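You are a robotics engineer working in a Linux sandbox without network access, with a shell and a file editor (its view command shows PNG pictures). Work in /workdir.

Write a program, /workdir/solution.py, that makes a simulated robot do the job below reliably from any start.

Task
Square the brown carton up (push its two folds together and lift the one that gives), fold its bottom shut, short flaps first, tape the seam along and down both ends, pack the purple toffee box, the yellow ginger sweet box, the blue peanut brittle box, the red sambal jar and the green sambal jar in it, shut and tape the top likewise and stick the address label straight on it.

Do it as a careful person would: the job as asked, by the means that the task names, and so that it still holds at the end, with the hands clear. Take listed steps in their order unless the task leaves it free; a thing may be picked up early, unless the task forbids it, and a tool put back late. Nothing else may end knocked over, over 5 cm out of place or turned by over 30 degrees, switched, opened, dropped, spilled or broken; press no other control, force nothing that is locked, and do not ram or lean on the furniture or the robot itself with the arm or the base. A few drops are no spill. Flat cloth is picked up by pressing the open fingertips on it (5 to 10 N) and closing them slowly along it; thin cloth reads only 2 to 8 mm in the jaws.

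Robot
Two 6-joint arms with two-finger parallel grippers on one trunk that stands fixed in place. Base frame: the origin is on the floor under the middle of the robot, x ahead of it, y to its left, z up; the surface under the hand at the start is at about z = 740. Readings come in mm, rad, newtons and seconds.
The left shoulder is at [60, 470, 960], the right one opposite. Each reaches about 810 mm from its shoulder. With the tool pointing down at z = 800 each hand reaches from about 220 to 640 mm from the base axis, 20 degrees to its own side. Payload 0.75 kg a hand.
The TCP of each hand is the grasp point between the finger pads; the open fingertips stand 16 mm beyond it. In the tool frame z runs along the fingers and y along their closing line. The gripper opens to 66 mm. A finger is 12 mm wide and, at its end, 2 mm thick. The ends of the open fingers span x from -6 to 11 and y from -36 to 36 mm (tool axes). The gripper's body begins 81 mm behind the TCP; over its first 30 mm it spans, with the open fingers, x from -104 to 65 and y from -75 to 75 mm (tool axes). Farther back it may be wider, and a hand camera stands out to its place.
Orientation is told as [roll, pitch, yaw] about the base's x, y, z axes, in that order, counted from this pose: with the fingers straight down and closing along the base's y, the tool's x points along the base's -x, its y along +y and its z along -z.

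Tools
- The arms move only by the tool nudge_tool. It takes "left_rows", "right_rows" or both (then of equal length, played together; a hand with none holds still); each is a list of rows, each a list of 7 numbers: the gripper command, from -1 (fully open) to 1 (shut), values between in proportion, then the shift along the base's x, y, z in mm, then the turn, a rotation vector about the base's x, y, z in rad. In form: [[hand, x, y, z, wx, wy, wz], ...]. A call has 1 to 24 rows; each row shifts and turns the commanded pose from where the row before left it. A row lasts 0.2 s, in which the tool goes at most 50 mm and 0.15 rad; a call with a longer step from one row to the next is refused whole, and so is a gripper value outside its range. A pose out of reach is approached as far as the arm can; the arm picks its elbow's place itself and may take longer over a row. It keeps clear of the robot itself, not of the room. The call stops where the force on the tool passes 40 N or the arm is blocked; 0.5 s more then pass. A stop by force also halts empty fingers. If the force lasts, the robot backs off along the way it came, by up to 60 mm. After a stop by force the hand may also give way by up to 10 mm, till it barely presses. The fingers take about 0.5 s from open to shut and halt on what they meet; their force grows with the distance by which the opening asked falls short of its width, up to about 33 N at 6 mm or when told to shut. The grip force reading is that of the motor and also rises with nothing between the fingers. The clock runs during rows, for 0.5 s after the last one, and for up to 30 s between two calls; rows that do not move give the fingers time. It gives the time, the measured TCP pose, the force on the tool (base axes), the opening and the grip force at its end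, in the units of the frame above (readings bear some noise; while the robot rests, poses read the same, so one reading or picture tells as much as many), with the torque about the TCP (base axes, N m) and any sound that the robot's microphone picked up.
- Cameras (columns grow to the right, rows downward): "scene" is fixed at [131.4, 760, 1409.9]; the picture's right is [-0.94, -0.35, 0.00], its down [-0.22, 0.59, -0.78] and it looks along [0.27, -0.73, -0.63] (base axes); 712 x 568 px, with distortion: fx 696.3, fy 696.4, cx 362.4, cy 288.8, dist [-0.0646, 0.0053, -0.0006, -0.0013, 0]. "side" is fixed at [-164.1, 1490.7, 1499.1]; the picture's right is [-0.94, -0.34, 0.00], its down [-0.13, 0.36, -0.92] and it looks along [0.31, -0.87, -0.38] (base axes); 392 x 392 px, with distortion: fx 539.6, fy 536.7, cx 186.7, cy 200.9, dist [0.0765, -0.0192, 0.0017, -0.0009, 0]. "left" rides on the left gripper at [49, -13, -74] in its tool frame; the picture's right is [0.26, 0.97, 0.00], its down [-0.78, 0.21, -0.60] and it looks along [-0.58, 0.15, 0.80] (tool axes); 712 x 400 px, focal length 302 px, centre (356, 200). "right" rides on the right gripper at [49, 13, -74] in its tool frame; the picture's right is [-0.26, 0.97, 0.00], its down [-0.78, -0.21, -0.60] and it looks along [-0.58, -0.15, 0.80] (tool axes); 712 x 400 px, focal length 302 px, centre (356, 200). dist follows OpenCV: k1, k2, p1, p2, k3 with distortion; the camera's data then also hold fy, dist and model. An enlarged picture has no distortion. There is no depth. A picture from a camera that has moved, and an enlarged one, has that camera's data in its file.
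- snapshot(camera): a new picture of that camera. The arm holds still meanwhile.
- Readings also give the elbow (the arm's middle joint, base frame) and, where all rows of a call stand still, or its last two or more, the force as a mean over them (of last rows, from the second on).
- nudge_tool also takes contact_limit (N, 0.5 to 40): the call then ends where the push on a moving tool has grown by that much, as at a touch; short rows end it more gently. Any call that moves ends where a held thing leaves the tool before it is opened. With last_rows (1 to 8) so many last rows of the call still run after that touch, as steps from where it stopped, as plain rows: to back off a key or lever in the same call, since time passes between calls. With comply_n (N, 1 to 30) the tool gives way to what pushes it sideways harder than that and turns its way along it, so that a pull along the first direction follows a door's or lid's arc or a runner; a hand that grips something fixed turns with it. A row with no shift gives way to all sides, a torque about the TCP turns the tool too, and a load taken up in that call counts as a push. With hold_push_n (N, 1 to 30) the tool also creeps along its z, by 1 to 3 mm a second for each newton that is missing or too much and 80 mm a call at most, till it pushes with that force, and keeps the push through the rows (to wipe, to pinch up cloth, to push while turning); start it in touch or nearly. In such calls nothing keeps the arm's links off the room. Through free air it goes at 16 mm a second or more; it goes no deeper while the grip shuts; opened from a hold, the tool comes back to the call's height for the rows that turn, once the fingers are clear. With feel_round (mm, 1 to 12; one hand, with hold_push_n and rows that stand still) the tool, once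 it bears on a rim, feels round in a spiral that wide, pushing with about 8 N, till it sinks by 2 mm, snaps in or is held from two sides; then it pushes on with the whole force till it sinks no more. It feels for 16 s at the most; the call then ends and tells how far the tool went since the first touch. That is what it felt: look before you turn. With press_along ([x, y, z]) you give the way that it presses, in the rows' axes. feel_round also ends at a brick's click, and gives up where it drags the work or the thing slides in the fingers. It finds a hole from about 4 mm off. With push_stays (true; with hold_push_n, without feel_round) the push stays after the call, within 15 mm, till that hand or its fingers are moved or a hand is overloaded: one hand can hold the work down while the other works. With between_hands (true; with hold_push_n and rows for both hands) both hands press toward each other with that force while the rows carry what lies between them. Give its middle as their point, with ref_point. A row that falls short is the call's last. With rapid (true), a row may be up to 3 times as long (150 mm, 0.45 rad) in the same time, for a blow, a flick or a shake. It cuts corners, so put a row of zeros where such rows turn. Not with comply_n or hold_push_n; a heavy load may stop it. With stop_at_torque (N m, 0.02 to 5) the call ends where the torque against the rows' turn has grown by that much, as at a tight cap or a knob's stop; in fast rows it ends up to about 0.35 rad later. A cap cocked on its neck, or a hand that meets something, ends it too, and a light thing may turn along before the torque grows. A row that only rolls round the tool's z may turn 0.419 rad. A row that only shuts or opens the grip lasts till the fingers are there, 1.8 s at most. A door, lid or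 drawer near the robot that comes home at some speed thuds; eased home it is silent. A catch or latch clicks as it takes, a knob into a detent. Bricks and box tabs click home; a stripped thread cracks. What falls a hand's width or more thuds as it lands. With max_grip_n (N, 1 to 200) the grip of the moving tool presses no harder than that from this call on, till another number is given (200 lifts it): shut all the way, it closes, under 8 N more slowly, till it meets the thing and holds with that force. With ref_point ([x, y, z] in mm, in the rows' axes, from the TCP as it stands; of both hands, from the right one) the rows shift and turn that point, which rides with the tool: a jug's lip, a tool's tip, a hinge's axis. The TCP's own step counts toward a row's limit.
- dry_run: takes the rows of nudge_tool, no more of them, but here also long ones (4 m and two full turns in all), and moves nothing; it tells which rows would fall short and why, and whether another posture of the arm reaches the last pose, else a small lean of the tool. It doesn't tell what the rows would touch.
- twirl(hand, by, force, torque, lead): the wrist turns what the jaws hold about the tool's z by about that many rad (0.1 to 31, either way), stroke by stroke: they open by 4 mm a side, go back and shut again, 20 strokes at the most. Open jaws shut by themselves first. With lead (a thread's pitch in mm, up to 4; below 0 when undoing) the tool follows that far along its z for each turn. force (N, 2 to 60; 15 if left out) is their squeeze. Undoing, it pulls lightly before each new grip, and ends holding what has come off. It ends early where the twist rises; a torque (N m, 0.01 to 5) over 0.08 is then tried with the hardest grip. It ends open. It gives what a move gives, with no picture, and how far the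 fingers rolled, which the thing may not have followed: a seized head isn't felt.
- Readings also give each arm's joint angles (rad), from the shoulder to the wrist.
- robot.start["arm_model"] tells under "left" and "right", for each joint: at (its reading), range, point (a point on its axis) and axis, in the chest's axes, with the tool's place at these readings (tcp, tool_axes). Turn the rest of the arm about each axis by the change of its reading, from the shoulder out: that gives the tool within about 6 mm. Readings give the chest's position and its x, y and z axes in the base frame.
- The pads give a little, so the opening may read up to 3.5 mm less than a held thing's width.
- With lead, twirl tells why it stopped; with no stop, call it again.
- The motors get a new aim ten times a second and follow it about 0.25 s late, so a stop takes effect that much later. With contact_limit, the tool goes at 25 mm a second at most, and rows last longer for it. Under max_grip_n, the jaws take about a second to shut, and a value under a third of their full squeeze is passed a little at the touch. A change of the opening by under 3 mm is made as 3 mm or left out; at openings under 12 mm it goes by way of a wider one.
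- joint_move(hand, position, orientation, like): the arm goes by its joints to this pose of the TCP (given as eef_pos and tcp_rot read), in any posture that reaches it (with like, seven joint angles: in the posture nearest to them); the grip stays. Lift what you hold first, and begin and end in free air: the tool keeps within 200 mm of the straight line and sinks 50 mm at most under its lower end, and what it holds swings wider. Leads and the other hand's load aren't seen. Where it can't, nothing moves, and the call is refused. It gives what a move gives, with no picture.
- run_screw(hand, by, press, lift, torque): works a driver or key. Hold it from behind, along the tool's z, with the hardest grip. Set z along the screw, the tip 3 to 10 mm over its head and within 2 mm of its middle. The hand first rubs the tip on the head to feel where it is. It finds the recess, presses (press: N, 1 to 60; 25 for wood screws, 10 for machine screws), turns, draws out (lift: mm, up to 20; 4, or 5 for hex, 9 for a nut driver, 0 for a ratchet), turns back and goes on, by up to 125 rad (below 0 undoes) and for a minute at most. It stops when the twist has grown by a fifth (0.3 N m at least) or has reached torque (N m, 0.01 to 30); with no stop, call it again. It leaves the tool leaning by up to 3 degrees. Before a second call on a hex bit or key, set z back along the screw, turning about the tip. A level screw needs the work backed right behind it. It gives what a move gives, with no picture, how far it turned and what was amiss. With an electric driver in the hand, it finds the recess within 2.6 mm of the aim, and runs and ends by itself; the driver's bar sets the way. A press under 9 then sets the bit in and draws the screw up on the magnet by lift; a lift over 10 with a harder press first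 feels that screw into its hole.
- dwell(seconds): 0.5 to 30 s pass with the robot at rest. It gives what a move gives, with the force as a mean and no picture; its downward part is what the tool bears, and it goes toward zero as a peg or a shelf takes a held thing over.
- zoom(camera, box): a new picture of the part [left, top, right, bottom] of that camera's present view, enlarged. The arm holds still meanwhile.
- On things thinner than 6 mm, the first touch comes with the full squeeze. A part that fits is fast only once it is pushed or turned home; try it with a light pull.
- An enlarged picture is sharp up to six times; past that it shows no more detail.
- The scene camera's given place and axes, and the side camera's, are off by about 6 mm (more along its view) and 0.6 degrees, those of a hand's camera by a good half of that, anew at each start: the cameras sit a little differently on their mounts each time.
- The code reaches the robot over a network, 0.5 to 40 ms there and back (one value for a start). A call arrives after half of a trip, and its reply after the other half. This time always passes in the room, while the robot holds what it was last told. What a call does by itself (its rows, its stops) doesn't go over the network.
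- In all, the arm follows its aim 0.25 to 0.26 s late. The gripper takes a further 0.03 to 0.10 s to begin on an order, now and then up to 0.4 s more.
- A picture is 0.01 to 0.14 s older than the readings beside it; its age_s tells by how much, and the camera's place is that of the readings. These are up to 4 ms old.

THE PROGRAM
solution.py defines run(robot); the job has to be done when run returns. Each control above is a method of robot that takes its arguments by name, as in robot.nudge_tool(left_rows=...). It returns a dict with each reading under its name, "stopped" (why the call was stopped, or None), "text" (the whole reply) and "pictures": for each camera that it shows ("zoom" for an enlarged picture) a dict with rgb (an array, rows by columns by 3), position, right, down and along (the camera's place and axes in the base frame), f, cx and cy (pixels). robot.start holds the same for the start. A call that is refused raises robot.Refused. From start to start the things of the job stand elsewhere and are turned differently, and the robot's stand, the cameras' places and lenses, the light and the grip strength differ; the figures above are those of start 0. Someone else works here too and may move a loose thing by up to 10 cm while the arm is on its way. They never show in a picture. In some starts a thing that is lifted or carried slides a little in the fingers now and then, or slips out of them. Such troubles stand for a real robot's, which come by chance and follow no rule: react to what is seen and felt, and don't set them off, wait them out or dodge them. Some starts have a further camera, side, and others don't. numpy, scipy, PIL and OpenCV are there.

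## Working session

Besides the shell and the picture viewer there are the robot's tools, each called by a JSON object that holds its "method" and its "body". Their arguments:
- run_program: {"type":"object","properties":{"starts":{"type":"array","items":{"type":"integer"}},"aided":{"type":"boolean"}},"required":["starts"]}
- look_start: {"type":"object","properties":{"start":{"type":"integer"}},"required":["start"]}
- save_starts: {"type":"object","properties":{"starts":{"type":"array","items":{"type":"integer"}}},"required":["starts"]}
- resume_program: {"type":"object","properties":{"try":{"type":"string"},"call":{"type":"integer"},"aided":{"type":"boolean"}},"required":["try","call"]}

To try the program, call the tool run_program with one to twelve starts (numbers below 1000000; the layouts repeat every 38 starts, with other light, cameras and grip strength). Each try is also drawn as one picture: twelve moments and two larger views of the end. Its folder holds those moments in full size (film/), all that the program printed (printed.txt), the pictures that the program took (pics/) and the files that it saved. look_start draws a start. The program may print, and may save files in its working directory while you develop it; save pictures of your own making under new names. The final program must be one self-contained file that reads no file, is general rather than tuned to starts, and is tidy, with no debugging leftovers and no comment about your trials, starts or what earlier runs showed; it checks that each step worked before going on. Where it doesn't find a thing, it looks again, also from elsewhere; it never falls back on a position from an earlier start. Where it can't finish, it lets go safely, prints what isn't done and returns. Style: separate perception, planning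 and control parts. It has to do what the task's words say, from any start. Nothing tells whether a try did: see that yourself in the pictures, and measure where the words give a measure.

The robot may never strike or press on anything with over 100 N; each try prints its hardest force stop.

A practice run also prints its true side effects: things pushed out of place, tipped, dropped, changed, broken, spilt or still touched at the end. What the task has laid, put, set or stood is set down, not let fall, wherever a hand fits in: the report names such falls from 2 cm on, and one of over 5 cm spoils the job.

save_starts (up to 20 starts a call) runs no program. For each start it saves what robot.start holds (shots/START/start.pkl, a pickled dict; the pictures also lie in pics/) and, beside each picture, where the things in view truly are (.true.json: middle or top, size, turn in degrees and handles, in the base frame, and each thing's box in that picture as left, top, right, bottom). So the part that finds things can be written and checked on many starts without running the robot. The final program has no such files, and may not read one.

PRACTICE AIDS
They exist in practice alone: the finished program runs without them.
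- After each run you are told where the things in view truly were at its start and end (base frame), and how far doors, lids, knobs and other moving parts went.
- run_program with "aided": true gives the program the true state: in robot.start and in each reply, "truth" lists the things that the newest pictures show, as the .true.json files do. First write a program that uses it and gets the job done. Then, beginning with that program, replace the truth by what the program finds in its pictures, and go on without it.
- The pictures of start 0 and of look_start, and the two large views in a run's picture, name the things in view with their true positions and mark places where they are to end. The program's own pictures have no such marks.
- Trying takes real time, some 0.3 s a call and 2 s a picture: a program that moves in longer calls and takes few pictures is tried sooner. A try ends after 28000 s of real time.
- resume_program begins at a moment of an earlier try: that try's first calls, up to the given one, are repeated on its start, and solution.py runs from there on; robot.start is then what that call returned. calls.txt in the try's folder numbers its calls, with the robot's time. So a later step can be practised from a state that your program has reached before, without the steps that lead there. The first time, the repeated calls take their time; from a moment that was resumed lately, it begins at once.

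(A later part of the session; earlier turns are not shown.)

```bash
cd /workdir; cat src/22_models.py src/24_carton.py
```

```text
def liking(**weights):
    """How much each colour class speaks for a thing. What isn't named speaks against it, but for DARK."""
    return np.array([{"dark": 0, **weights}.get(name, -1) for name in COLOURS], np.float32)


class Evidence:
    """Pictures, weighed for one kind of thing."""

    def __init__(self, views, weights):
        self.views, self.weights = views, weights
        self.maps = [weights[view.colours] for view in views]

    def score(self, parts):
        total = 0.0
        for view, weights in zip(self.views, self.maps):
            window, mask = view.outline(parts)
            if mask.size:
                total += cv2.mean(weights[window], mask)[0] * cv2.countNonZero(mask)
        return total

    def support(self, parts):
        """How many pixels within the outlines speak for the thing, and their share of those that tell anything."""
        seen = np.concatenate([weights[window][mask > 0] for weights, (window, mask)
                               in zip(self.maps, (view.outline(parts) for view in self.views))] + [[]])
        pro, contra = seen[seen > 0].sum(), -seen[seen < 0].sum()
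        return pro, pro / (pro + contra + 1)


def best_values(score, start, steps, stiffness=0.0, rounds=2):
    """The values near `start` that score best; `stiffness` holds them near it."""
    start, steps = np.asarray(start, float), np.asarray(steps, float)
    x = np.zeros(len(start))
    for size in 0.5 ** np.arange(rounds):
        simplex = x + size * np.vstack([np.zeros(len(x)), np.eye(len(x))])
        x = minimize(lambda v: np.sum(stiffness * v ** 2) - score(start + v * steps), x, method="Nelder-Mead",
                     options=dict(initial_simplex=simplex, xatol=0.04, fatol=np.inf, maxfev=60 * len(x),
                                  adaptive=len(x) > 4)).x
    return start + x * steps


def slab(centre, size):
    return np.tile(box_corners(size) + centre, (3, 1))


def drum(centre, diameter, height):
    ring = np.array([heading(a) for a in np.arange(12) * np.pi / 6]) * diameter * 0.512
    return np.vstack([ring - Z * height / 2, ring + Z * height / 2]) + centre


class Thing:
    """A rigid thing on the table. Each of its layers is a list of convex solids with the colours to be seen there."""

    def __init__(self, name, size, layers, period=np.pi, middle=0.0):
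        self.name, self.size, self.period, self.middle = name, vec(*size), period, middle
        self.layers = [(np.array(solids), weights) for solids, weights in layers]
        self.place, self.yaw, self.level = None, 0.0, TABLE

    @property
    def round(self):
        return self.period == 0

    def block(self):
        return Block(self.place + Z * self.size[2] / 2, self.size, self.yaw)

    def _parts(self, solids, values):
        return solids @ rot_z(0.0 if self.round else values[2]).T + at_height(values, self.level)

    def _guesses(self, views, region):
        (x0, y0), (x1, y1) = region
        grid = np.stack(np.meshgrid(np.arange(x0, x1, 5.0), np.arange(y0, y1, 5.0), [self.level + self.size[2] - 2]), -1)[:, :, 0]
        votes = np.array([self.layers[0][1][view.colours_at(grid)] for view in views])
        votes = np.where(votes > 0, 3 * votes ** 2, votes).sum(axis=0) / ((votes != 0).sum(axis=0) + 1)
        near, around = (cv2.GaussianBlur(np.maximum(votes, 0).astype(np.float32), (0, 0), self.size[:2].min() / k) for k in (16, 7))
        votes = near - around
        for _ in range(6):
            peak = grid[np.unravel_index(votes.argmax(), votes.shape)]
            votes[np.linalg.norm(grid - peak, axis=2) < self.size[:2].min() * 0.6] = -np.inf
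            yaws = [0.0] if self.round else np.arange(0, self.period, 15 * DEG)
            yield [vec(*(peak - heading(yaw) * self.middle)[:2], yaw) for yaw in yaws]

    def locate(self, views, region=None):
        """Looks for the thing within a region (least and greatest x and y) or near its place; tells whether it is there."""
        region = region or (self.place[:2] - 135, self.place[:2] + 135)
        layers = [(Evidence(views, weights), solids) for solids, weights in self.layers]

        def score(values):
            return sum(evidence.score(self._parts(solids, values)) for evidence, solids in layers)

        count = 2 if self.round else 3
        guesses = sorted((max(group, key=score) for group in self._guesses(views, region)), key=score)[-3:]
        best = max((best_values(score, guess[:count], (10, 10, 0.15)[:count]) for guess in guesses), key=score)
        pixels, share = self.found = layers[0][0].support(self._parts(layers[0][1], best))
        if pixels < 150 or share < 0.55:
            return False
        self.place, self.yaw = at_height(best, self.level), 0.0 if self.round else wrap(best[2], self.period)
        return True


def make_goods():
    others = dict(purple=-0.5, yellow=-0.5, blue=-0.5, red=-0.3, green=-0.3)
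    goods = []
    for name, size in (("purple toffee box", (105, 48, 32)), ("yellow ginger sweet box", (85, 50, 30)),
                       ("blue peanut brittle box", (95, 45, 35))):
        colour = name.split()[0]
        body = [slab(Z * size[2] / 2, size)], liking(**{**others, colour: 1}, white=0, other=0, card=-0.5, cloth=-0.6,
                                                      orange=0.7 if colour == "yellow" else -1)
        print_on_top = [slab(Z * size[2], vec(*size) * (0.9, 0.58, 0))], liking(white=0.5, other=0.2, card=0)
        goods.append(Thing(name, size, [body, print_on_top]))
    for colour in ("red", "green"):
        lid = [drum(Z * 52, 51, 16)], liking(**{**others, colour: 1}, white=-0.5, other=-0.5)
        goods.append(Thing(colour + " sambal jar", (51, 51, 60), [lid], period=0))
    return goods


def make_gun():
    body = [slab((-88, -17, 29), (132, 25, 24)), drum(vec(35, 9, 29), 109, 48)], liking(red=1, orange=1, card=0.5, other=0)
    red = [slab((-88, -17, 29), (132, 25, 24)), drum(vec(35, 9, 54), 74, 1)], liking(red=1, other=0)
    return Thing("tape gun", (307, 125, 58), [body, red], 2 * np.pi, 35.0)


GUN_GRIP, ROLLER, ROLLER_RADIUS = vec(-44, -17, 24), vec(141, -50, 29), 14.0


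def gun_seat(pitch, forward=0.0, upward=0.0):
    """The pose of the tape gun in the frame of the tool that holds its handle at this pitch."""
    axes = frame(mix(-Z, X, pitch), y=-Y).T
    return -axes @ (GUN_GRIP + (forward, 0, upward)), axes


def find_gun_seat(gun, views, tool):
    """How the gun has settled between the fingers."""
    layers = [(Evidence(views, weights), solids) for solids, weights in
              ((gun.layers[0][0], liking(red=1, orange=1, card=0, other=0)), gun.layers[1])]

    def parts(solids, values):
        place, axes = chained(tool, gun_seat(*values))
        return solids @ axes.T + place

    best = best_values(lambda v: sum(e.score(parts(solids, v)) for e, solids in layers), (45 * DEG, 0, 0), (0.08, 4, 3), 30.0, 3)
    pixels, share = layers[0][0].support(parts(layers[0][1], best))
    DEV.say('seat', best[0] / DEG, best[1:], pixels, share)
    if pixels < 5000 or share < 0.8:
        raise Trouble("the tape gun is not in the hand as it should be")
    return gun_seat(*best)


def find_roller(view, gun, axes):
    """By how much, along the given axes, the roller and the tape that runs to it are seen beside where they should be."""
    evidence = Evidence([view], liking(orange=1, card=0.7, red=0.7, other=-0.3, dark=-0.2))
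    band = np.vstack([slab(point, (2, 2, 48))[:12] for point in (ROLLER - (9, 6, 0), ROLLER + (-36, 36, 0))])
    parts = np.array([drum(ROLLER, 22, 48), band]) @ gun[1].T + gun[0]
    starts = [vec(across, up) for across in range(-24, 25, 6) for up in (-6, 0, 6)]

    def score(values):
        return evidence.score(parts + axes @ values)

    best = best_values(score, max(starts, key=score), (3, 3), 3.0)
    pixels, share = evidence.support(parts + axes @ best)
    DEV.say('roller', best, pixels, share)
    return best if share > 0.8 and pixels > 500 else np.zeros(2)


def make_label():
    sheet = [slab(Z * 75, (76, 114, 0))], liking(white=1, other=0, red=0, dark=-0.1)
    inner, outer = ([slab(Z * 75, (76 + rim, 114 + rim, 0))] for rim in (6, 50))
    white = 3.0 * (np.arange(len(COLOURS)) == WHITE)
    return Thing("address label", (76, 114, 75), [sheet, (inner, white), (outer, -white)])


def make_blank():
    """The carton as it lies flat; its x runs from the left fold to the right one."""
    return Thing("flat carton", (410, 271, 12), [([slab(Z * 6, (412, 270, 9))], liking(card=1, orange=0.3, red=0))])


def find_table(views):
    """The least and greatest x and y of the table's top."""
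    xs, ys = np.arange(60, 1000, 5.0), np.arange(-1000, 1000, 5.0)
    grid = np.stack(np.meshgrid(xs, ys, [TABLE], indexing="ij"), -1)[:, :, 0]
    seen = np.array([view.colours_at(grid) for view in views])
    top = cv2.morphologyEx(((seen == CLOTH).sum(axis=0) > 0.5 * (seen != DARK).sum(axis=0)).astype(np.uint8),
                           cv2.MORPH_OPEN, np.ones((3, 3), np.uint8))
    rows, columns = np.nonzero(top.sum(axis=1) > 20)[0], np.nonzero(top.sum(axis=0) > 20)[0]
    if not len(rows) or not len(columns):
        raise Trouble("the table was not seen")
    return vec(xs[rows[0]], ys[columns[0]]), vec(xs[rows[-1]], ys[columns[-1]])




class Workplace:
    """What is known of the table and the things on it."""

    def __init__(self):
        self.goods, self.gun, self.label, self.blank = make_goods(), make_gun(), make_label(), make_blank()
        self.low = self.high = self.clutter = self.carton = None

    @property
    def things(self):
        return self.goods + [self.gun, self.label] + [self.blank] * (self.carton is None)

    def find(self, views, things):
        """Looks all over the table; returns the things that were not found."""
        return [thing for thing in things if not thing.locate(views, (self.low, self.high))]

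    def note_clutter(self, points):
        """Keeps those points above the table that belong to no known thing."""
        points = points[(points[:, 2] > TABLE + 15) & (points[:, :2] > self.low).all(axis=1) & (points[:, :2] < self.high).all(axis=1)]
        points = points[np.min([thing.block().distance(points) for thing in self.things], axis=0) > 25]
        if len(points) > 4:
            points = points[cKDTree(points).query(points, 4)[0][:, 3] < 45]
            self.clutter = Cloud(np.vstack([points, points * (1, 1, 0.5) + Z * TABLE / 2])) if len(points) else None

    def feeder(self):
        """The label with the feeder that holds it out toward the robot."""
        return Block(self.label.place + self.behind_label() * 14 + Z * 38, (120, 142, 76), self.label.yaw)

    def behind_label(self):
        along = heading(self.label.yaw + np.pi / 2)
        return along * np.sign(along[0])

    def obstacles(self, *but):
        things = [thing.block() for thing in self.things if thing not in but and thing is not self.label]
        others = [self.feeder() if self.label not in but else None, self.clutter, self.carton if self.carton not in but else None]
        return [TABLE_BLOCK] + STAND + things + [other for other in others if other is not None]
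BOARD, HALF_LENGTH, HALF_WIDTH, HALF_HEIGHT, FLAP = 3.7, 120.0, 85.0, 50.5, 85.0
END, TOP = HALF_LENGTH + BOARD, HALF_HEIGHT + BOARD / 2
SHORT, LONG = (0, 1), (2, 3)
CARD_LIKING = liking(card=1, orange=0.3, red=0, yellow=0, purple=0, green=0, blue=-0.3, other=-0.3)


class Carton:
    """The carton as twelve boards. Its x runs along the seam and its z toward the flaps that count as upper.

    Sides 0 and 1 are the short ones at -x and +x, sides 2 and 3 the long ones at -y and +y. `corner` is the
    angle from x to the short walls. A flap's angle is 0 when it is in line with its wall and 90 degrees when shut.
    """

    def __init__(self, centre, axes, corner):
        self.centre, self.axes, self.corner = centre, axes, corner
        self.upper, self.lower = np.zeros(4), np.zeros(4)

    @property
    def yaw(self):
        return np.arctan2(self.axes[1, 0], self.axes[0, 0])

    @property
    def pose(self):
        return self.centre, self.axes

    def at(self, along, across, up):
        return self.centre + self.axes @ vec(along, across, up)

    def side(self, k):
        """The middle of a wall's inner face, its outward normal and the direction along it."""
        sign, long, short = 2 * (k % 2) - 1, self.axes[:, 0], self.axes @ heading(self.corner)
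        if k in SHORT:
            return self.centre + long * sign * HALF_LENGTH, cross(short, self.axes[:, 2]) * sign, short
        return self.centre + short * sign * HALF_WIDTH, self.axes[:, 1] * sign, long

    def flap(self, k, angle, end=1):
        """The middle of a flap's hinge, the direction to its free edge and the normal of its outer face."""
        middle, outward, _ = self.side(k)
        up = self.axes[:, 2] * end
        return middle + up * (HALF_HEIGHT - 3.5 * (k in SHORT)), mix(up, -outward, angle), mix(outward, up, angle)

    def boards(self):
        """The middles of the boards, their axes (as rows) and their sizes."""
        boards = []
        for k in range(4):
            middle, outward, along = self.side(k)
            span = 2 * (HALF_WIDTH if k in SHORT else HALF_LENGTH)
            boards.append((middle + outward * BOARD / 2, (along, self.axes[:, 2], outward), (span, 2 * HALF_HEIGHT, BOARD)))
            for end, angles in ((1, self.upper), (-1, self.lower)):
                hinge, onward, normal = self.flap(k, angles[k], end)
                boards.append((hinge + onward * FLAP / 2 + normal * BOARD / 2, (along, onward, normal),
                               (span - 12 * (k in SHORT), FLAP, BOARD)))
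        return (np.array(part) for part in zip(*boards))

    def parts(self):
        middles, axes, sizes = self.boards()
        return middles[:, None] + (box_corners(1.0)[None] * sizes[:, None]) @ axes

    def distance(self, points):
        middles, axes, sizes = self.boards()
        beyond = np.abs(np.einsum("bij,bnj->bni", axes, points[None] - middles[:, None])) - sizes[:, None] / 2
        return (np.linalg.norm(np.maximum(beyond, 0), axis=2) + np.minimum(beyond.max(axis=2), 0)).min(axis=0)

    def changed(self, shift=(0, 0, 0), turn=0.0, corner=0.0, upper=0.0, lower=0.0):
        other = Carton(self.centre + shift, rot_z(turn) @ self.axes, self.corner + corner)
        if abs(self.axes[2, 1]) > 0.9:
            other.centre = at_height(other.centre, TABLE + BOARD + HALF_WIDTH * np.sin(other.corner))
        other.upper, other.lower = self.upper + upper, self.lower + lower
        return other

    def fitted(self, views, corner=False, flaps=(), reach=12.0):
        """The carton moved on the table, and bent where that is asked for, until its outline suits the views."""
        evidence, flaps = Evidence(views, CARD_LIKING), list(flaps)

        def variant(values):
            upper, values = np.zeros(4), np.r_[values, np.zeros(5)]
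            upper[flaps] = values[3 + corner:][:len(flaps)]
            return self.changed(flat(values), values[2], values[3] * corner, upper)

        values = best_values(lambda v: evidence.score(variant(v).parts()), np.zeros(3), (reach, reach, reach / 120))
        steps = np.r_[4, 4, 0.03, [0.08] * corner, [0.15] * len(flaps)]
        if len(steps) > 3:
            values = best_values(lambda v: evidence.score(variant(v).parts()), np.r_[values, 0 * steps[3:]], steps, 5.0, 3)
        best = variant(values)
        pixels, best.share = evidence.support(best.parts())
        if pixels < 3000 or best.share < 0.85:
            raise Trouble("the carton was not seen where it should be")
        return best



    def grid(self, along, across, up):
        """Points of the carton's frame in rows and columns; one of the coordinates is a single number."""
        return self.centre + np.stack(np.meshgrid(along, across, up, indexing="ij"), -1).squeeze() @ self.axes.T

    def on_seam(self, view):
        """The carton moved sideways and turned so that its seam is where a view from close above shows it."""
        along, across = np.arange(-100, 116, 2.0), np.arange(-36, 36, 0.5)
        grid = self.grid(along, across, TOP)
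        shade = np.log(view.rgb_at(grid).mean(axis=2) + 10)
        card = np.isin(view.colours_at(grid), (CARD, ORANGE))
        ridge = np.minimum(np.roll(shade, 7, 1), np.roll(shade, -7, 1)) - shade
        ridge = cv2.blur(np.clip(ridge, 0, 0.5) * np.roll(card, 9, 1) * np.roll(card, -9, 1), (3, 1))
        lines = [(offset, slope) for offset in np.arange(-16, 16, 0.5) for slope in np.arange(-0.1, 0.1, 0.004)]
        scores = [ridge[np.arange(len(along)), np.searchsorted(across, offset + slope * along - 0.25)].mean() for offset, slope in lines]
        offset, slope = lines[int(np.argmax(scores))]
        DEV.say('seam', offset, slope / DEG, max(scores))
        return self.changed(self.axes[:, 1] * offset, slope) if max(scores) > 0.05 else self
```

```bash
cd /workdir; cat src/30_planning.py src/32_hands.py
```

```text
# ======================================================================================================
# Planning
# ======================================================================================================

class Block:
    """An upright box that the arms keep clear of."""

    def __init__(self, centre, size, yaw=0.0):
        self.centre, self.half, self.axes = np.asarray(centre, float), np.asarray(size, float) / 2, rot_z(yaw)

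    def distance(self, points):
        beyond = np.abs((points - self.centre) @ self.axes) - self.half
        return np.linalg.norm(np.maximum(beyond, 0), axis=1) + np.minimum(beyond.max(axis=1), 0)


class Cloud:
    """Points seen on something that the arms keep clear of."""

    def __init__(self, points):
        self.tree = cKDTree(points)

    def distance(self, points):
        return self.tree.query(points)[0] - 15


TABLE_BLOCK = Block((600, 0, TABLE - 200), (1000, 3000, 400))
STAND = [Block((0, 0, 700), (260, 1200, 280)), Block((-160, 0, 1100), (200, 240, 700))]


def hand_balls(gap):
    """Balls (x, y, z, radius in the tool frame) that cover a hand whose fingers are `gap` apart."""
    finger = [(2.5, 2, 11, 6), (2.5, 5, -2, 10), (2.5, 9, -20, 13), (2.5, 14, -40, 17), (2.5, 19, -64, 21)]
    body = [(0, 56, -96, 22), (0, -56, -96, 22), (0, 22, -98, 25), (0, -22, -98, 25), (30, 0, -100, 22),
            (55, 9, -85, 17), (55, -9, -85, 17), (-50, 0, -118, 26), (-86, 0, -117, 28), (0, 0, -140, 42),
            (0, 0, -190, 46)]
    return np.array([(x, s * (y + gap / 2), z, r) for x, y, z, r in finger for s in (1, -1)] + body, float)


def hand_clearance(pose, gap, obstacles):
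    balls = hand_balls(gap)
    points = pose[0] + balls[:, :3] @ pose[1].T
    return min(float((o.distance(points) - balls[:, 3]).min()) for o in obstacles)


def arm_balls(arm, q):
    """Centres and radii of balls that cover an arm and its load."""
    p, tool, elbow, wrist, _ = arm.chain(q + arm.zero)
    hand = np.vstack([hand_balls(arm.width), arm.load])
    links = [wrist + (elbow - wrist) * t for t in (0.2, 0.4, 0.6, 0.8, 1)] + [(elbow + arm.shoulder) / 2]
    return np.vstack([p + hand[:, :3] @ tool.T, links]), np.r_[hand[:, 3], 42, 42, 44, 46, 55, 50]


def arm_clearance(arm, q, obstacles, other=None):
    """How far the arm stays from the obstacles, and from the balls of the other arm."""
    points, radii = arm_balls(arm, q)
    least = min(float((o.distance(points) - radii).min()) for o in obstacles)
    if other is not None:
        apart = np.linalg.norm(points[:, None] - other[0][None], axis=2) - radii[:, None] - other[1][None]
        least = min(least, float(apart.min()) - 10)
    return least


def joint_distance(a, b):
    return float(np.abs((a - b) * (1, 1, 0.8, 0.4, 0.5, 0.25)).max())


def plan_route(arm, goal, obstacles, other, wanted=35.0):
    """Joint waypoints that take the arm to `goal` through free air."""
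    rng = np.random.default_rng(0)
    ends = [arm_clearance(arm, q, obstacles, other) for q in (arm.q, goal)]

    def free(a, b):
        for t in np.linspace(0, 1, int(joint_distance(a, b) / 0.05) + 2):
            q = a + (b - a) * t
            allowed = min(wanted, *(c - 4 + 60 * joint_distance(q, e) for c, e in zip(ends, (arm.q, goal))))
            if arm_clearance(arm, q, obstacles, other) < allowed:
                return False
        return True

    def raised(q, by):
        return arm.nearest(q, shifted(arm.pose(q), by))

    if free(arm.q, goal):
        return [goal]
    for height in (60, 130, 200, 280):
        first, last = raised(arm.q, Z * height), raised(goal, Z * height)
        for way in ([first, goal], [last, goal], [first, last, goal]):
            if all(free(a, b) for a, b in zip([arm.q] + way, way)):
                return way
    for attempt in range(150):
        first, last = (raised(q, rng.normal(0, 50, 3) + Z * 90) for q in (arm.q, goal))
        middle = np.clip((first + last) / 2 + rng.normal(0, 0.2 + attempt / 250, 6), JOINT_LOW, JOINT_HIGH)
        way = [first, middle, last, goal]
        if all(free(a, b) for a, b in zip([arm.q] + way, way)):
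            return way
    raise Trouble("no free way for an arm")


def posture_for(arm, poses, tolerance=0.12):
    """Joint angles at the first of the poses from which the arm can pass through them all, and their cost."""
    best = (None, np.inf)
    reach = poses[0][0] - poses[0][1][:, 2] * WRIST - arm.shoulder
    within = shifted(poses[0], -unit(reach) * max(0.0, norm(reach) - 590))
    for seed in arm.solutions(within):
        q, first, cost = np.clip(seed, JOINT_LOW, JOINT_HIGH), None, 0.3 * (seed[4] < 0)
        worst = 0.0
        for pose in poses:
            q = arm.nearest(q, pose)
            first = q if first is None else first
            got = arm.pose(q)
            miss = max(norm(rotvec(got[1] @ pose[1].T)), norm(got[0] + got[1] @ TIP - pose[0] - pose[1] @ TIP) / 30)
            worst = max(worst, np.inf if miss > tolerance else 5 * miss + max(0, 0.25 - joint_margin(q))
                        + 2 * max(0, 0.3 - abs(q[4])))
        if cost + worst < best[1]:
            best = (first, cost + worst)
    return best


def best_way(arm, ways, obstacles=(), gap=66.0, wanted=12.0, tolerance=0.12):
    """Of several (cost, poses, anything), the one that suits the arm best: its poses, the rest and its first angles."""
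    rated = []
    for cost, poses, extra in ways:
        clear = min(hand_clearance(pose, gap, obstacles) for pose in poses) if obstacles else wanted
        if clear > -6:
            rated.append((cost + max(0.0, wanted - clear) / 8, poses, extra))
    best = (np.inf, None)
    for cost, poses, extra in sorted(rated, key=lambda way: way[0]):
        if cost >= best[0]:
            break
        q, strain = posture_for(arm, poses, tolerance)
        if q is not None:
            total = cost + strain + 0.1 * joint_distance(q, arm.q) + 0.2 * max(0.0, abs(q[3]) - 1.2)
            if total < best[0] and arm_clearance(arm, q, STAND) > 5:
                best = (total, (poses, extra, q))
    if best[1] is None:
        raise Trouble("no way for the hand to get there")
    return best[1]


def leaning(yaw, lean):
    """Tool axes with x toward the yaw, and the fingers leaning from straight down toward it."""
    return frame(mix(-Z, heading(yaw), lean), x=heading(yaw))


def viewing_ways(arm, point, distance=130):
    """Poses, as (cost, [pose], None), from which the arm's camera looks down on a point between the open fingers."""
    outward = unit(flat(point - arm.shoulder))
    for lean, turn in itertools.product((0, 20, 35, 50), range(0, 360, 45)):
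        pose = placed(point, frame(mix(-Z, outward, lean * DEG), x=rot_z(turn * DEG) @ outward), vec(-25, 0, distance))
        yield 3 + 3 * unit(pose[1] @ (-74, 0, distance + 74))[2], [pose], None


def grasp_ways(thing, leans):
    """Ways down onto a piece of goods, as (cost, [above, at], lean)."""
    grip = thing.place + Z * (44 if thing.round else 24)
    for yaw in np.arange(0, 2 * np.pi, np.pi / 8) if thing.round else (thing.yaw, thing.yaw + np.pi):
        for lean, cost in leans:
            at = grip, leaning(yaw, lean)
            yield cost, [(at_height(grip, thing.level + 108), at[1]), at], lean


def in_the_way(thing, zones):
    outline = np.array([(x, y, 0) for x in (-0.5, 0, 0.5) for y in (-0.5, 0, 0.5)]) * thing.size * (0.85 if thing.round else 1)
    return min(zone.distance(thing.place + outline @ rot_z(thing.yaw).T).min() for zone in zones)


def parking_places(thing, place, shoulder, zones):
    """Free places (cost, point, yaw) for a piece of goods outside the zones, the best first."""
    others = [other.block() for other in place.goods if other is not thing] + [place.clutter] * (place.clutter is not None)
    places = []
    for x, y in itertools.product(np.arange(place.low[0], 640, 15), np.arange(250, place.high[1], 15)):
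        point = vec(x, y, TABLE)
        radius = norm(flat(point - shoulder))
        for yaw in (0, np.pi / 2) if 230 < radius < 560 else ():
            body, jaws = (point + Z * 20 + np.array([(a, b, 0) for a in (-1, 0, 1) for b in (-1, 0, 1)]) * half @ rot_z(yaw).T
                          for half in (thing.size / 2, vec(15, 52, 0)))
            room = min((body[:, :2] - place.low).min() - 12, (place.high - body[:, :2]).min() - 12,
                       *(zone.distance(body).min() for zone in zones),
                       *(other.distance(np.vstack([body, jaws])).min() - 8 for other in others))
            if room > 0:
                crowding = sum(max(0, 32 - other.distance(body).min()) for other in others)
                places.append((max(0, 12 - room) / 12 + crowding / 12 + max(0, radius - 480) / 100
                               + norm(point - thing.place) / 600 - min(room, 40) / 400, point, yaw))
    return sorted(places, key=lambda entry: entry[0])


class FoldHands:
    """Poses of the two hands at the folds of the flat carton; u runs from the left fold to the right one.

    The right hand leans so that its outer fingertip is `bite` lower than the inner one, which lies on the carton.
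    """

    GAP = 30

    def __init__(self, left, right, blank, bite):
        self.left, self.right = left, right
        self.u = heading(BLANK_YAW + wrap(blank.yaw - BLANK_YAW, np.pi))
        self.v, self.steep = cross(Z, self.u), np.arccos(bite / self.GAP) / DEG
        left.point = vec(2.5, -2 * np.sign(self.stop(Z)[1][:, 1] @ self.u), 16)
        right.point = vec(2.5, self.GAP / 2 * np.sign(self.lifter(Z)[1][:, 1] @ self.u), 16)

    def stop(self, point, slope=52):
        return placed(point, frame(mix(self.u, -Z, slope * DEG), x=-self.v), self.left.point)

    def lifter(self, point, slope=None, lean=0):
        axes = frame(mix(-self.u, -Z, (slope or self.steep) * DEG), x=-self.v)
        return placed(point, rot(self.u * lean * DEG) @ axes, self.right.point)

    def on_arc(self, hinge, degrees, more=0):
        return self.lifter(hinge + mix(self.u, Z, degrees * DEG) * (2 * HALF_WIDTH + more),
                           np.interp(degrees, (45, 90), (72, 83)), np.interp(degrees, (90, 135), (0, -18)))


class FlapHand:
    """Poses in which a fingertip lies on the outer face of one of the carton's upper flaps.

    `stances` tells, for some angles of the flap, how far the hand leans outward and along the hinge. With a gap,
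    the flap begins between the fingers; without, the shut fingers push with their edge.
    """

    def __init__(self, arm, carton, k, gap, offset, stances, flip=1):
        self.arm, self.carton, self.k, self.gap, self.offset, self.flip = arm, carton, k, gap, offset, flip
        self.stances, self.degrees = np.transpose(stances), carton.upper[k] / DEG - 12

    def pose(self, degrees, radius=66.0, lean=None):
        hinge, onward, normal = self.carton.flap(self.k, degrees * DEG)
        _, outward, along = self.carton.side(self.k)
        usual, slant = (np.interp(degrees, self.stances[0], row) for row in self.stances[1:])
        down = -Z - outward * np.tan((usual if lean is None else lean) * DEG) - along * np.tan(slant * DEG)
        spot = hinge + onward * radius + normal * BOARD + along * self.offset
        if self.gap:
            return placed(spot, frame(down, y=outward * self.flip), vec(2.5, self.flip * self.gap / 2, 16))
        return placed(spot, frame(down, x=-outward), vec(np.interp(degrees, (50, 100), (10, -5)), 0, 16))

    def resistance(self, degrees):
        """The force that the hand has to exert."""
        return -self.carton.flap(self.k, degrees * DEG)[2] * (3.5 if self.k in SHORT else 5.5)



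class GunHand:
    """Poses of the tool that holds the tape gun."""

    BALLS = np.array([(20, 0, 29, 45), (35, 9, 29, 56), (-110, -17, 29, 22), (-145, -17, 29, 18), (100, -25, 29, 35), (141, -50, 29, 28)])

    def __init__(self, arm, seat):
        self.seat = seat
        arm.point, arm.weight = seat[0] + seat[1] @ ROLLER, 4.6
        arm.load = np.c_[seat[0] + self.BALLS[:, :3] @ seat[1].T, self.BALLS[:, 3]]

    def lying(self, gun):
        return chained((gun.place, rot_z(gun.yaw)), inverse(self.seat))

    def rolling(self, carton, along, up, degrees):
        """The roller is over the seam's line, and the gun points down, turned by `degrees` toward the far end."""
        s = carton.axes[:, 0]
        x, y = mix(-Z, s, degrees * DEG), mix(s, Z, degrees * DEG)
        return chained(placed(carton.at(along, 0, up), np.column_stack([x, y, cross(x, y)]), ROLLER), inverse(self.seat))



class Clamp:
    """Poses in which the hands squeeze the long walls: two fingertips of the left hand against one of the right."""

    def __init__(self, along, up):
        self.spot = vec(along, 0, up)

    def left(self, pose, pitch, away=0.0):
        centre, axes = pose
        n = axes[:, 1]
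        return placed(centre + axes @ self.spot + n * (HALF_WIDTH + BOARD + 3 + away),
                      frame(mix(-n, -axes[:, 2], pitch * DEG), y=-axes[:, 0]), TIP)

    def right(self, pose, away=0.0):
        centre, axes = pose
        n = axes[:, 1]
        return placed(centre + axes @ self.spot - n * (HALF_WIDTH + BOARD + 3 + away),
                      frame(mix(mix(n, cross(Z, n), 22 * DEG), -Z, 40 * DEG), x=cross(Z, n)), TIP)


def sliding(carton, place, yaw):
    """Poses of the carton on its way over the table to a place."""
    end = at_height(place, carton.centre[2]), rot_z(yaw)
    return [blend(carton.pose, end, t) for t in np.linspace(0, 1, 7)[1:]]


def turning_over(pose, spot):
    """Poses of the carton, each with the angle turned, while its far end goes up and over."""
    corners = box_corners(vec(250, 180, 2 * HALF_HEIGHT + FLAP + BOARD)) - Z * (FLAP - BOARD) / 2 - spot
    for t in np.linspace(0, 1, 17)[1:]:
        angle = np.interp(t, (1 / 8, 7 / 8), (0, np.pi))
        axes = pose[1] @ rot_y(-angle)
        height = TABLE - (corners @ axes.T)[:, 2].min() + np.interp(t, (0, 1 / 8, 7 / 8, 1), (0, 35, 35, 0))
        yield placed(at_height(pose[0], height), axes, spot), angle


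FLOOR = TABLE + 2 * BOARD


class Slot:
    """A place in the carton. The hand is too wide to come down upright beside a wall.

    So it leans toward the middle: along the seam by the way it has taken the thing, and across it by tilting the
    thing, which rocks back when it is let go. It comes down `spare` beyond the place, with its camera toward `facing`.
    """

    def __init__(self, along, across, tilt, lean, spare, facing, level=FLOOR):
        self.along, self.across, self.tilt, self.lean = along, across, tilt * DEG, lean * DEG
        self.spare, self.facing, self.level = spare, facing, level

    def way(self, carton, thing, held, aside=0.0):
        """Tool poses above the carton, on its floor before the place, and at the place."""
        s, n = carton.axes[:, 0], carton.axes[:, 1]
        axes = rot_z(carton.yaw) @ held[1].T
        axes = axes if axes[:, 0] @ s * self.facing > 0 else rot_z(np.pi) @ axes
        height = (thing.size[1] * np.sin(self.tilt) + thing.size[2] * np.cos(self.tilt)) / 2
        middle, tilt = at_height(carton.at(self.along, self.across, 0), self.level + height), s * self.tilt * np.sign(self.across)
        at = placed(middle, rot(tilt) @ axes, held[0] + held[1][:, 2] * thing.size[2] / 2)
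        offset = s * self.spare + n * (aside - (at[0] - at[1][:, 2] * 85 - carton.centre) @ n)
        above = shifted(turned(at, rot(-tilt * 0.8), middle), offset + Z * (205 + FLOOR - self.level))
        return [above] + [shifted(at, offset + Z * lift) for lift in (120, 22, 7)] + [shifted(at, Z * 3), at]


SLOTS = {"red": Slot(-87, 37, 22, 24, 8, -1), "green": Slot(-87, -37, 22, 24, 8, -1), "purple": Slot(-2, 30, 19, 0, 12, 1),
         "blue": Slot(0, -42, 24, 0, 12, 1), "yellow": Slot(-12, 40, 22, 0, 0, -1, FLOOR + 32)}


class LabelHand:
    """Poses of the tool that pinches one end of the label, which hangs from the fingertips by its free length."""

    PITCH, DROOP, BITE, FREE = 35 * DEG, 12 * DEG, 12.0, 102.0

    def __init__(self, turn, flip):
        self.axes = frame(mix(X, -Z, self.PITCH), y=Z * flip) @ rot_y(turn * DEG)

    def pose(self, tip, onward, steeper=0):
        return placed(tip, frame(Z, x=onward) @ rot_y(steeper * DEG) @ self.axes, TIP)

    def taking(self, label, onward):
        at = self.pose(label.place + Z * (label.size[2] + 3) - onward * (label.size[1] / 2 - self.BITE), onward)
        return [shifted(at, -onward * 35), at]

    def laying(self, end, onward):
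        """From above the place, by way of the free end's first touch at `end`, until the label lies flat."""
        arc = [end + mix(-onward, Z, angle) * (self.FREE - 2) for angle in np.linspace(self.PITCH + self.DROOP, 3 * DEG, 7)]
        return [self.pose(tip, onward) for tip in [arc[0] + Z * 40, arc[0] + Z * 12] + arc]

    def load(self):
        return np.array([(*(TIP + self.axes.T @ (mix(X, -Z, self.PITCH + self.DROOP) * r)), 40) for r in (30, 80)])


def label_ways(place):
    """Ways, as (cost, [before, at], hand), to the end of the label that sticks out of the feeder."""
    return [(abs(turn) / 25, hand.taking(place.label, place.behind_label()), hand) for turn in (0, 15, -15, 30, -30)
            for flip in (1, -1) for hand in [LabelHand(turn, flip)]]


WORK_PLACES = [vec(x, y, TABLE) for x, y in ((405, -90), (390, -80), (375, -70), (390, -45), (372, -45), (360, -25))]
WORK_YAW = -38 * DEG


def choose_work_place(place):
    """The first place for shutting the carton at which the tape gun and the hand that takes the label have room."""
    def room(point):
        carton = Carton(point + Z * (HALF_HEIGHT + BOARD), rot_z(WORK_YAW), np.pi / 2).changed(upper=np.pi / 2, lower=np.pi / 2)
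        gun = np.array([carton.at(along, across, -20) for along in (124, 170, 215) for across in (-40, 0, 40)])
        hand = max(min(hand_clearance(pose, 40, [carton]) for pose in poses) for _, poses, _ in label_ways(place))
        return min(place.feeder().distance(gun).min(), hand - 15, 15)

    return max(WORK_PLACES, key=room)
```

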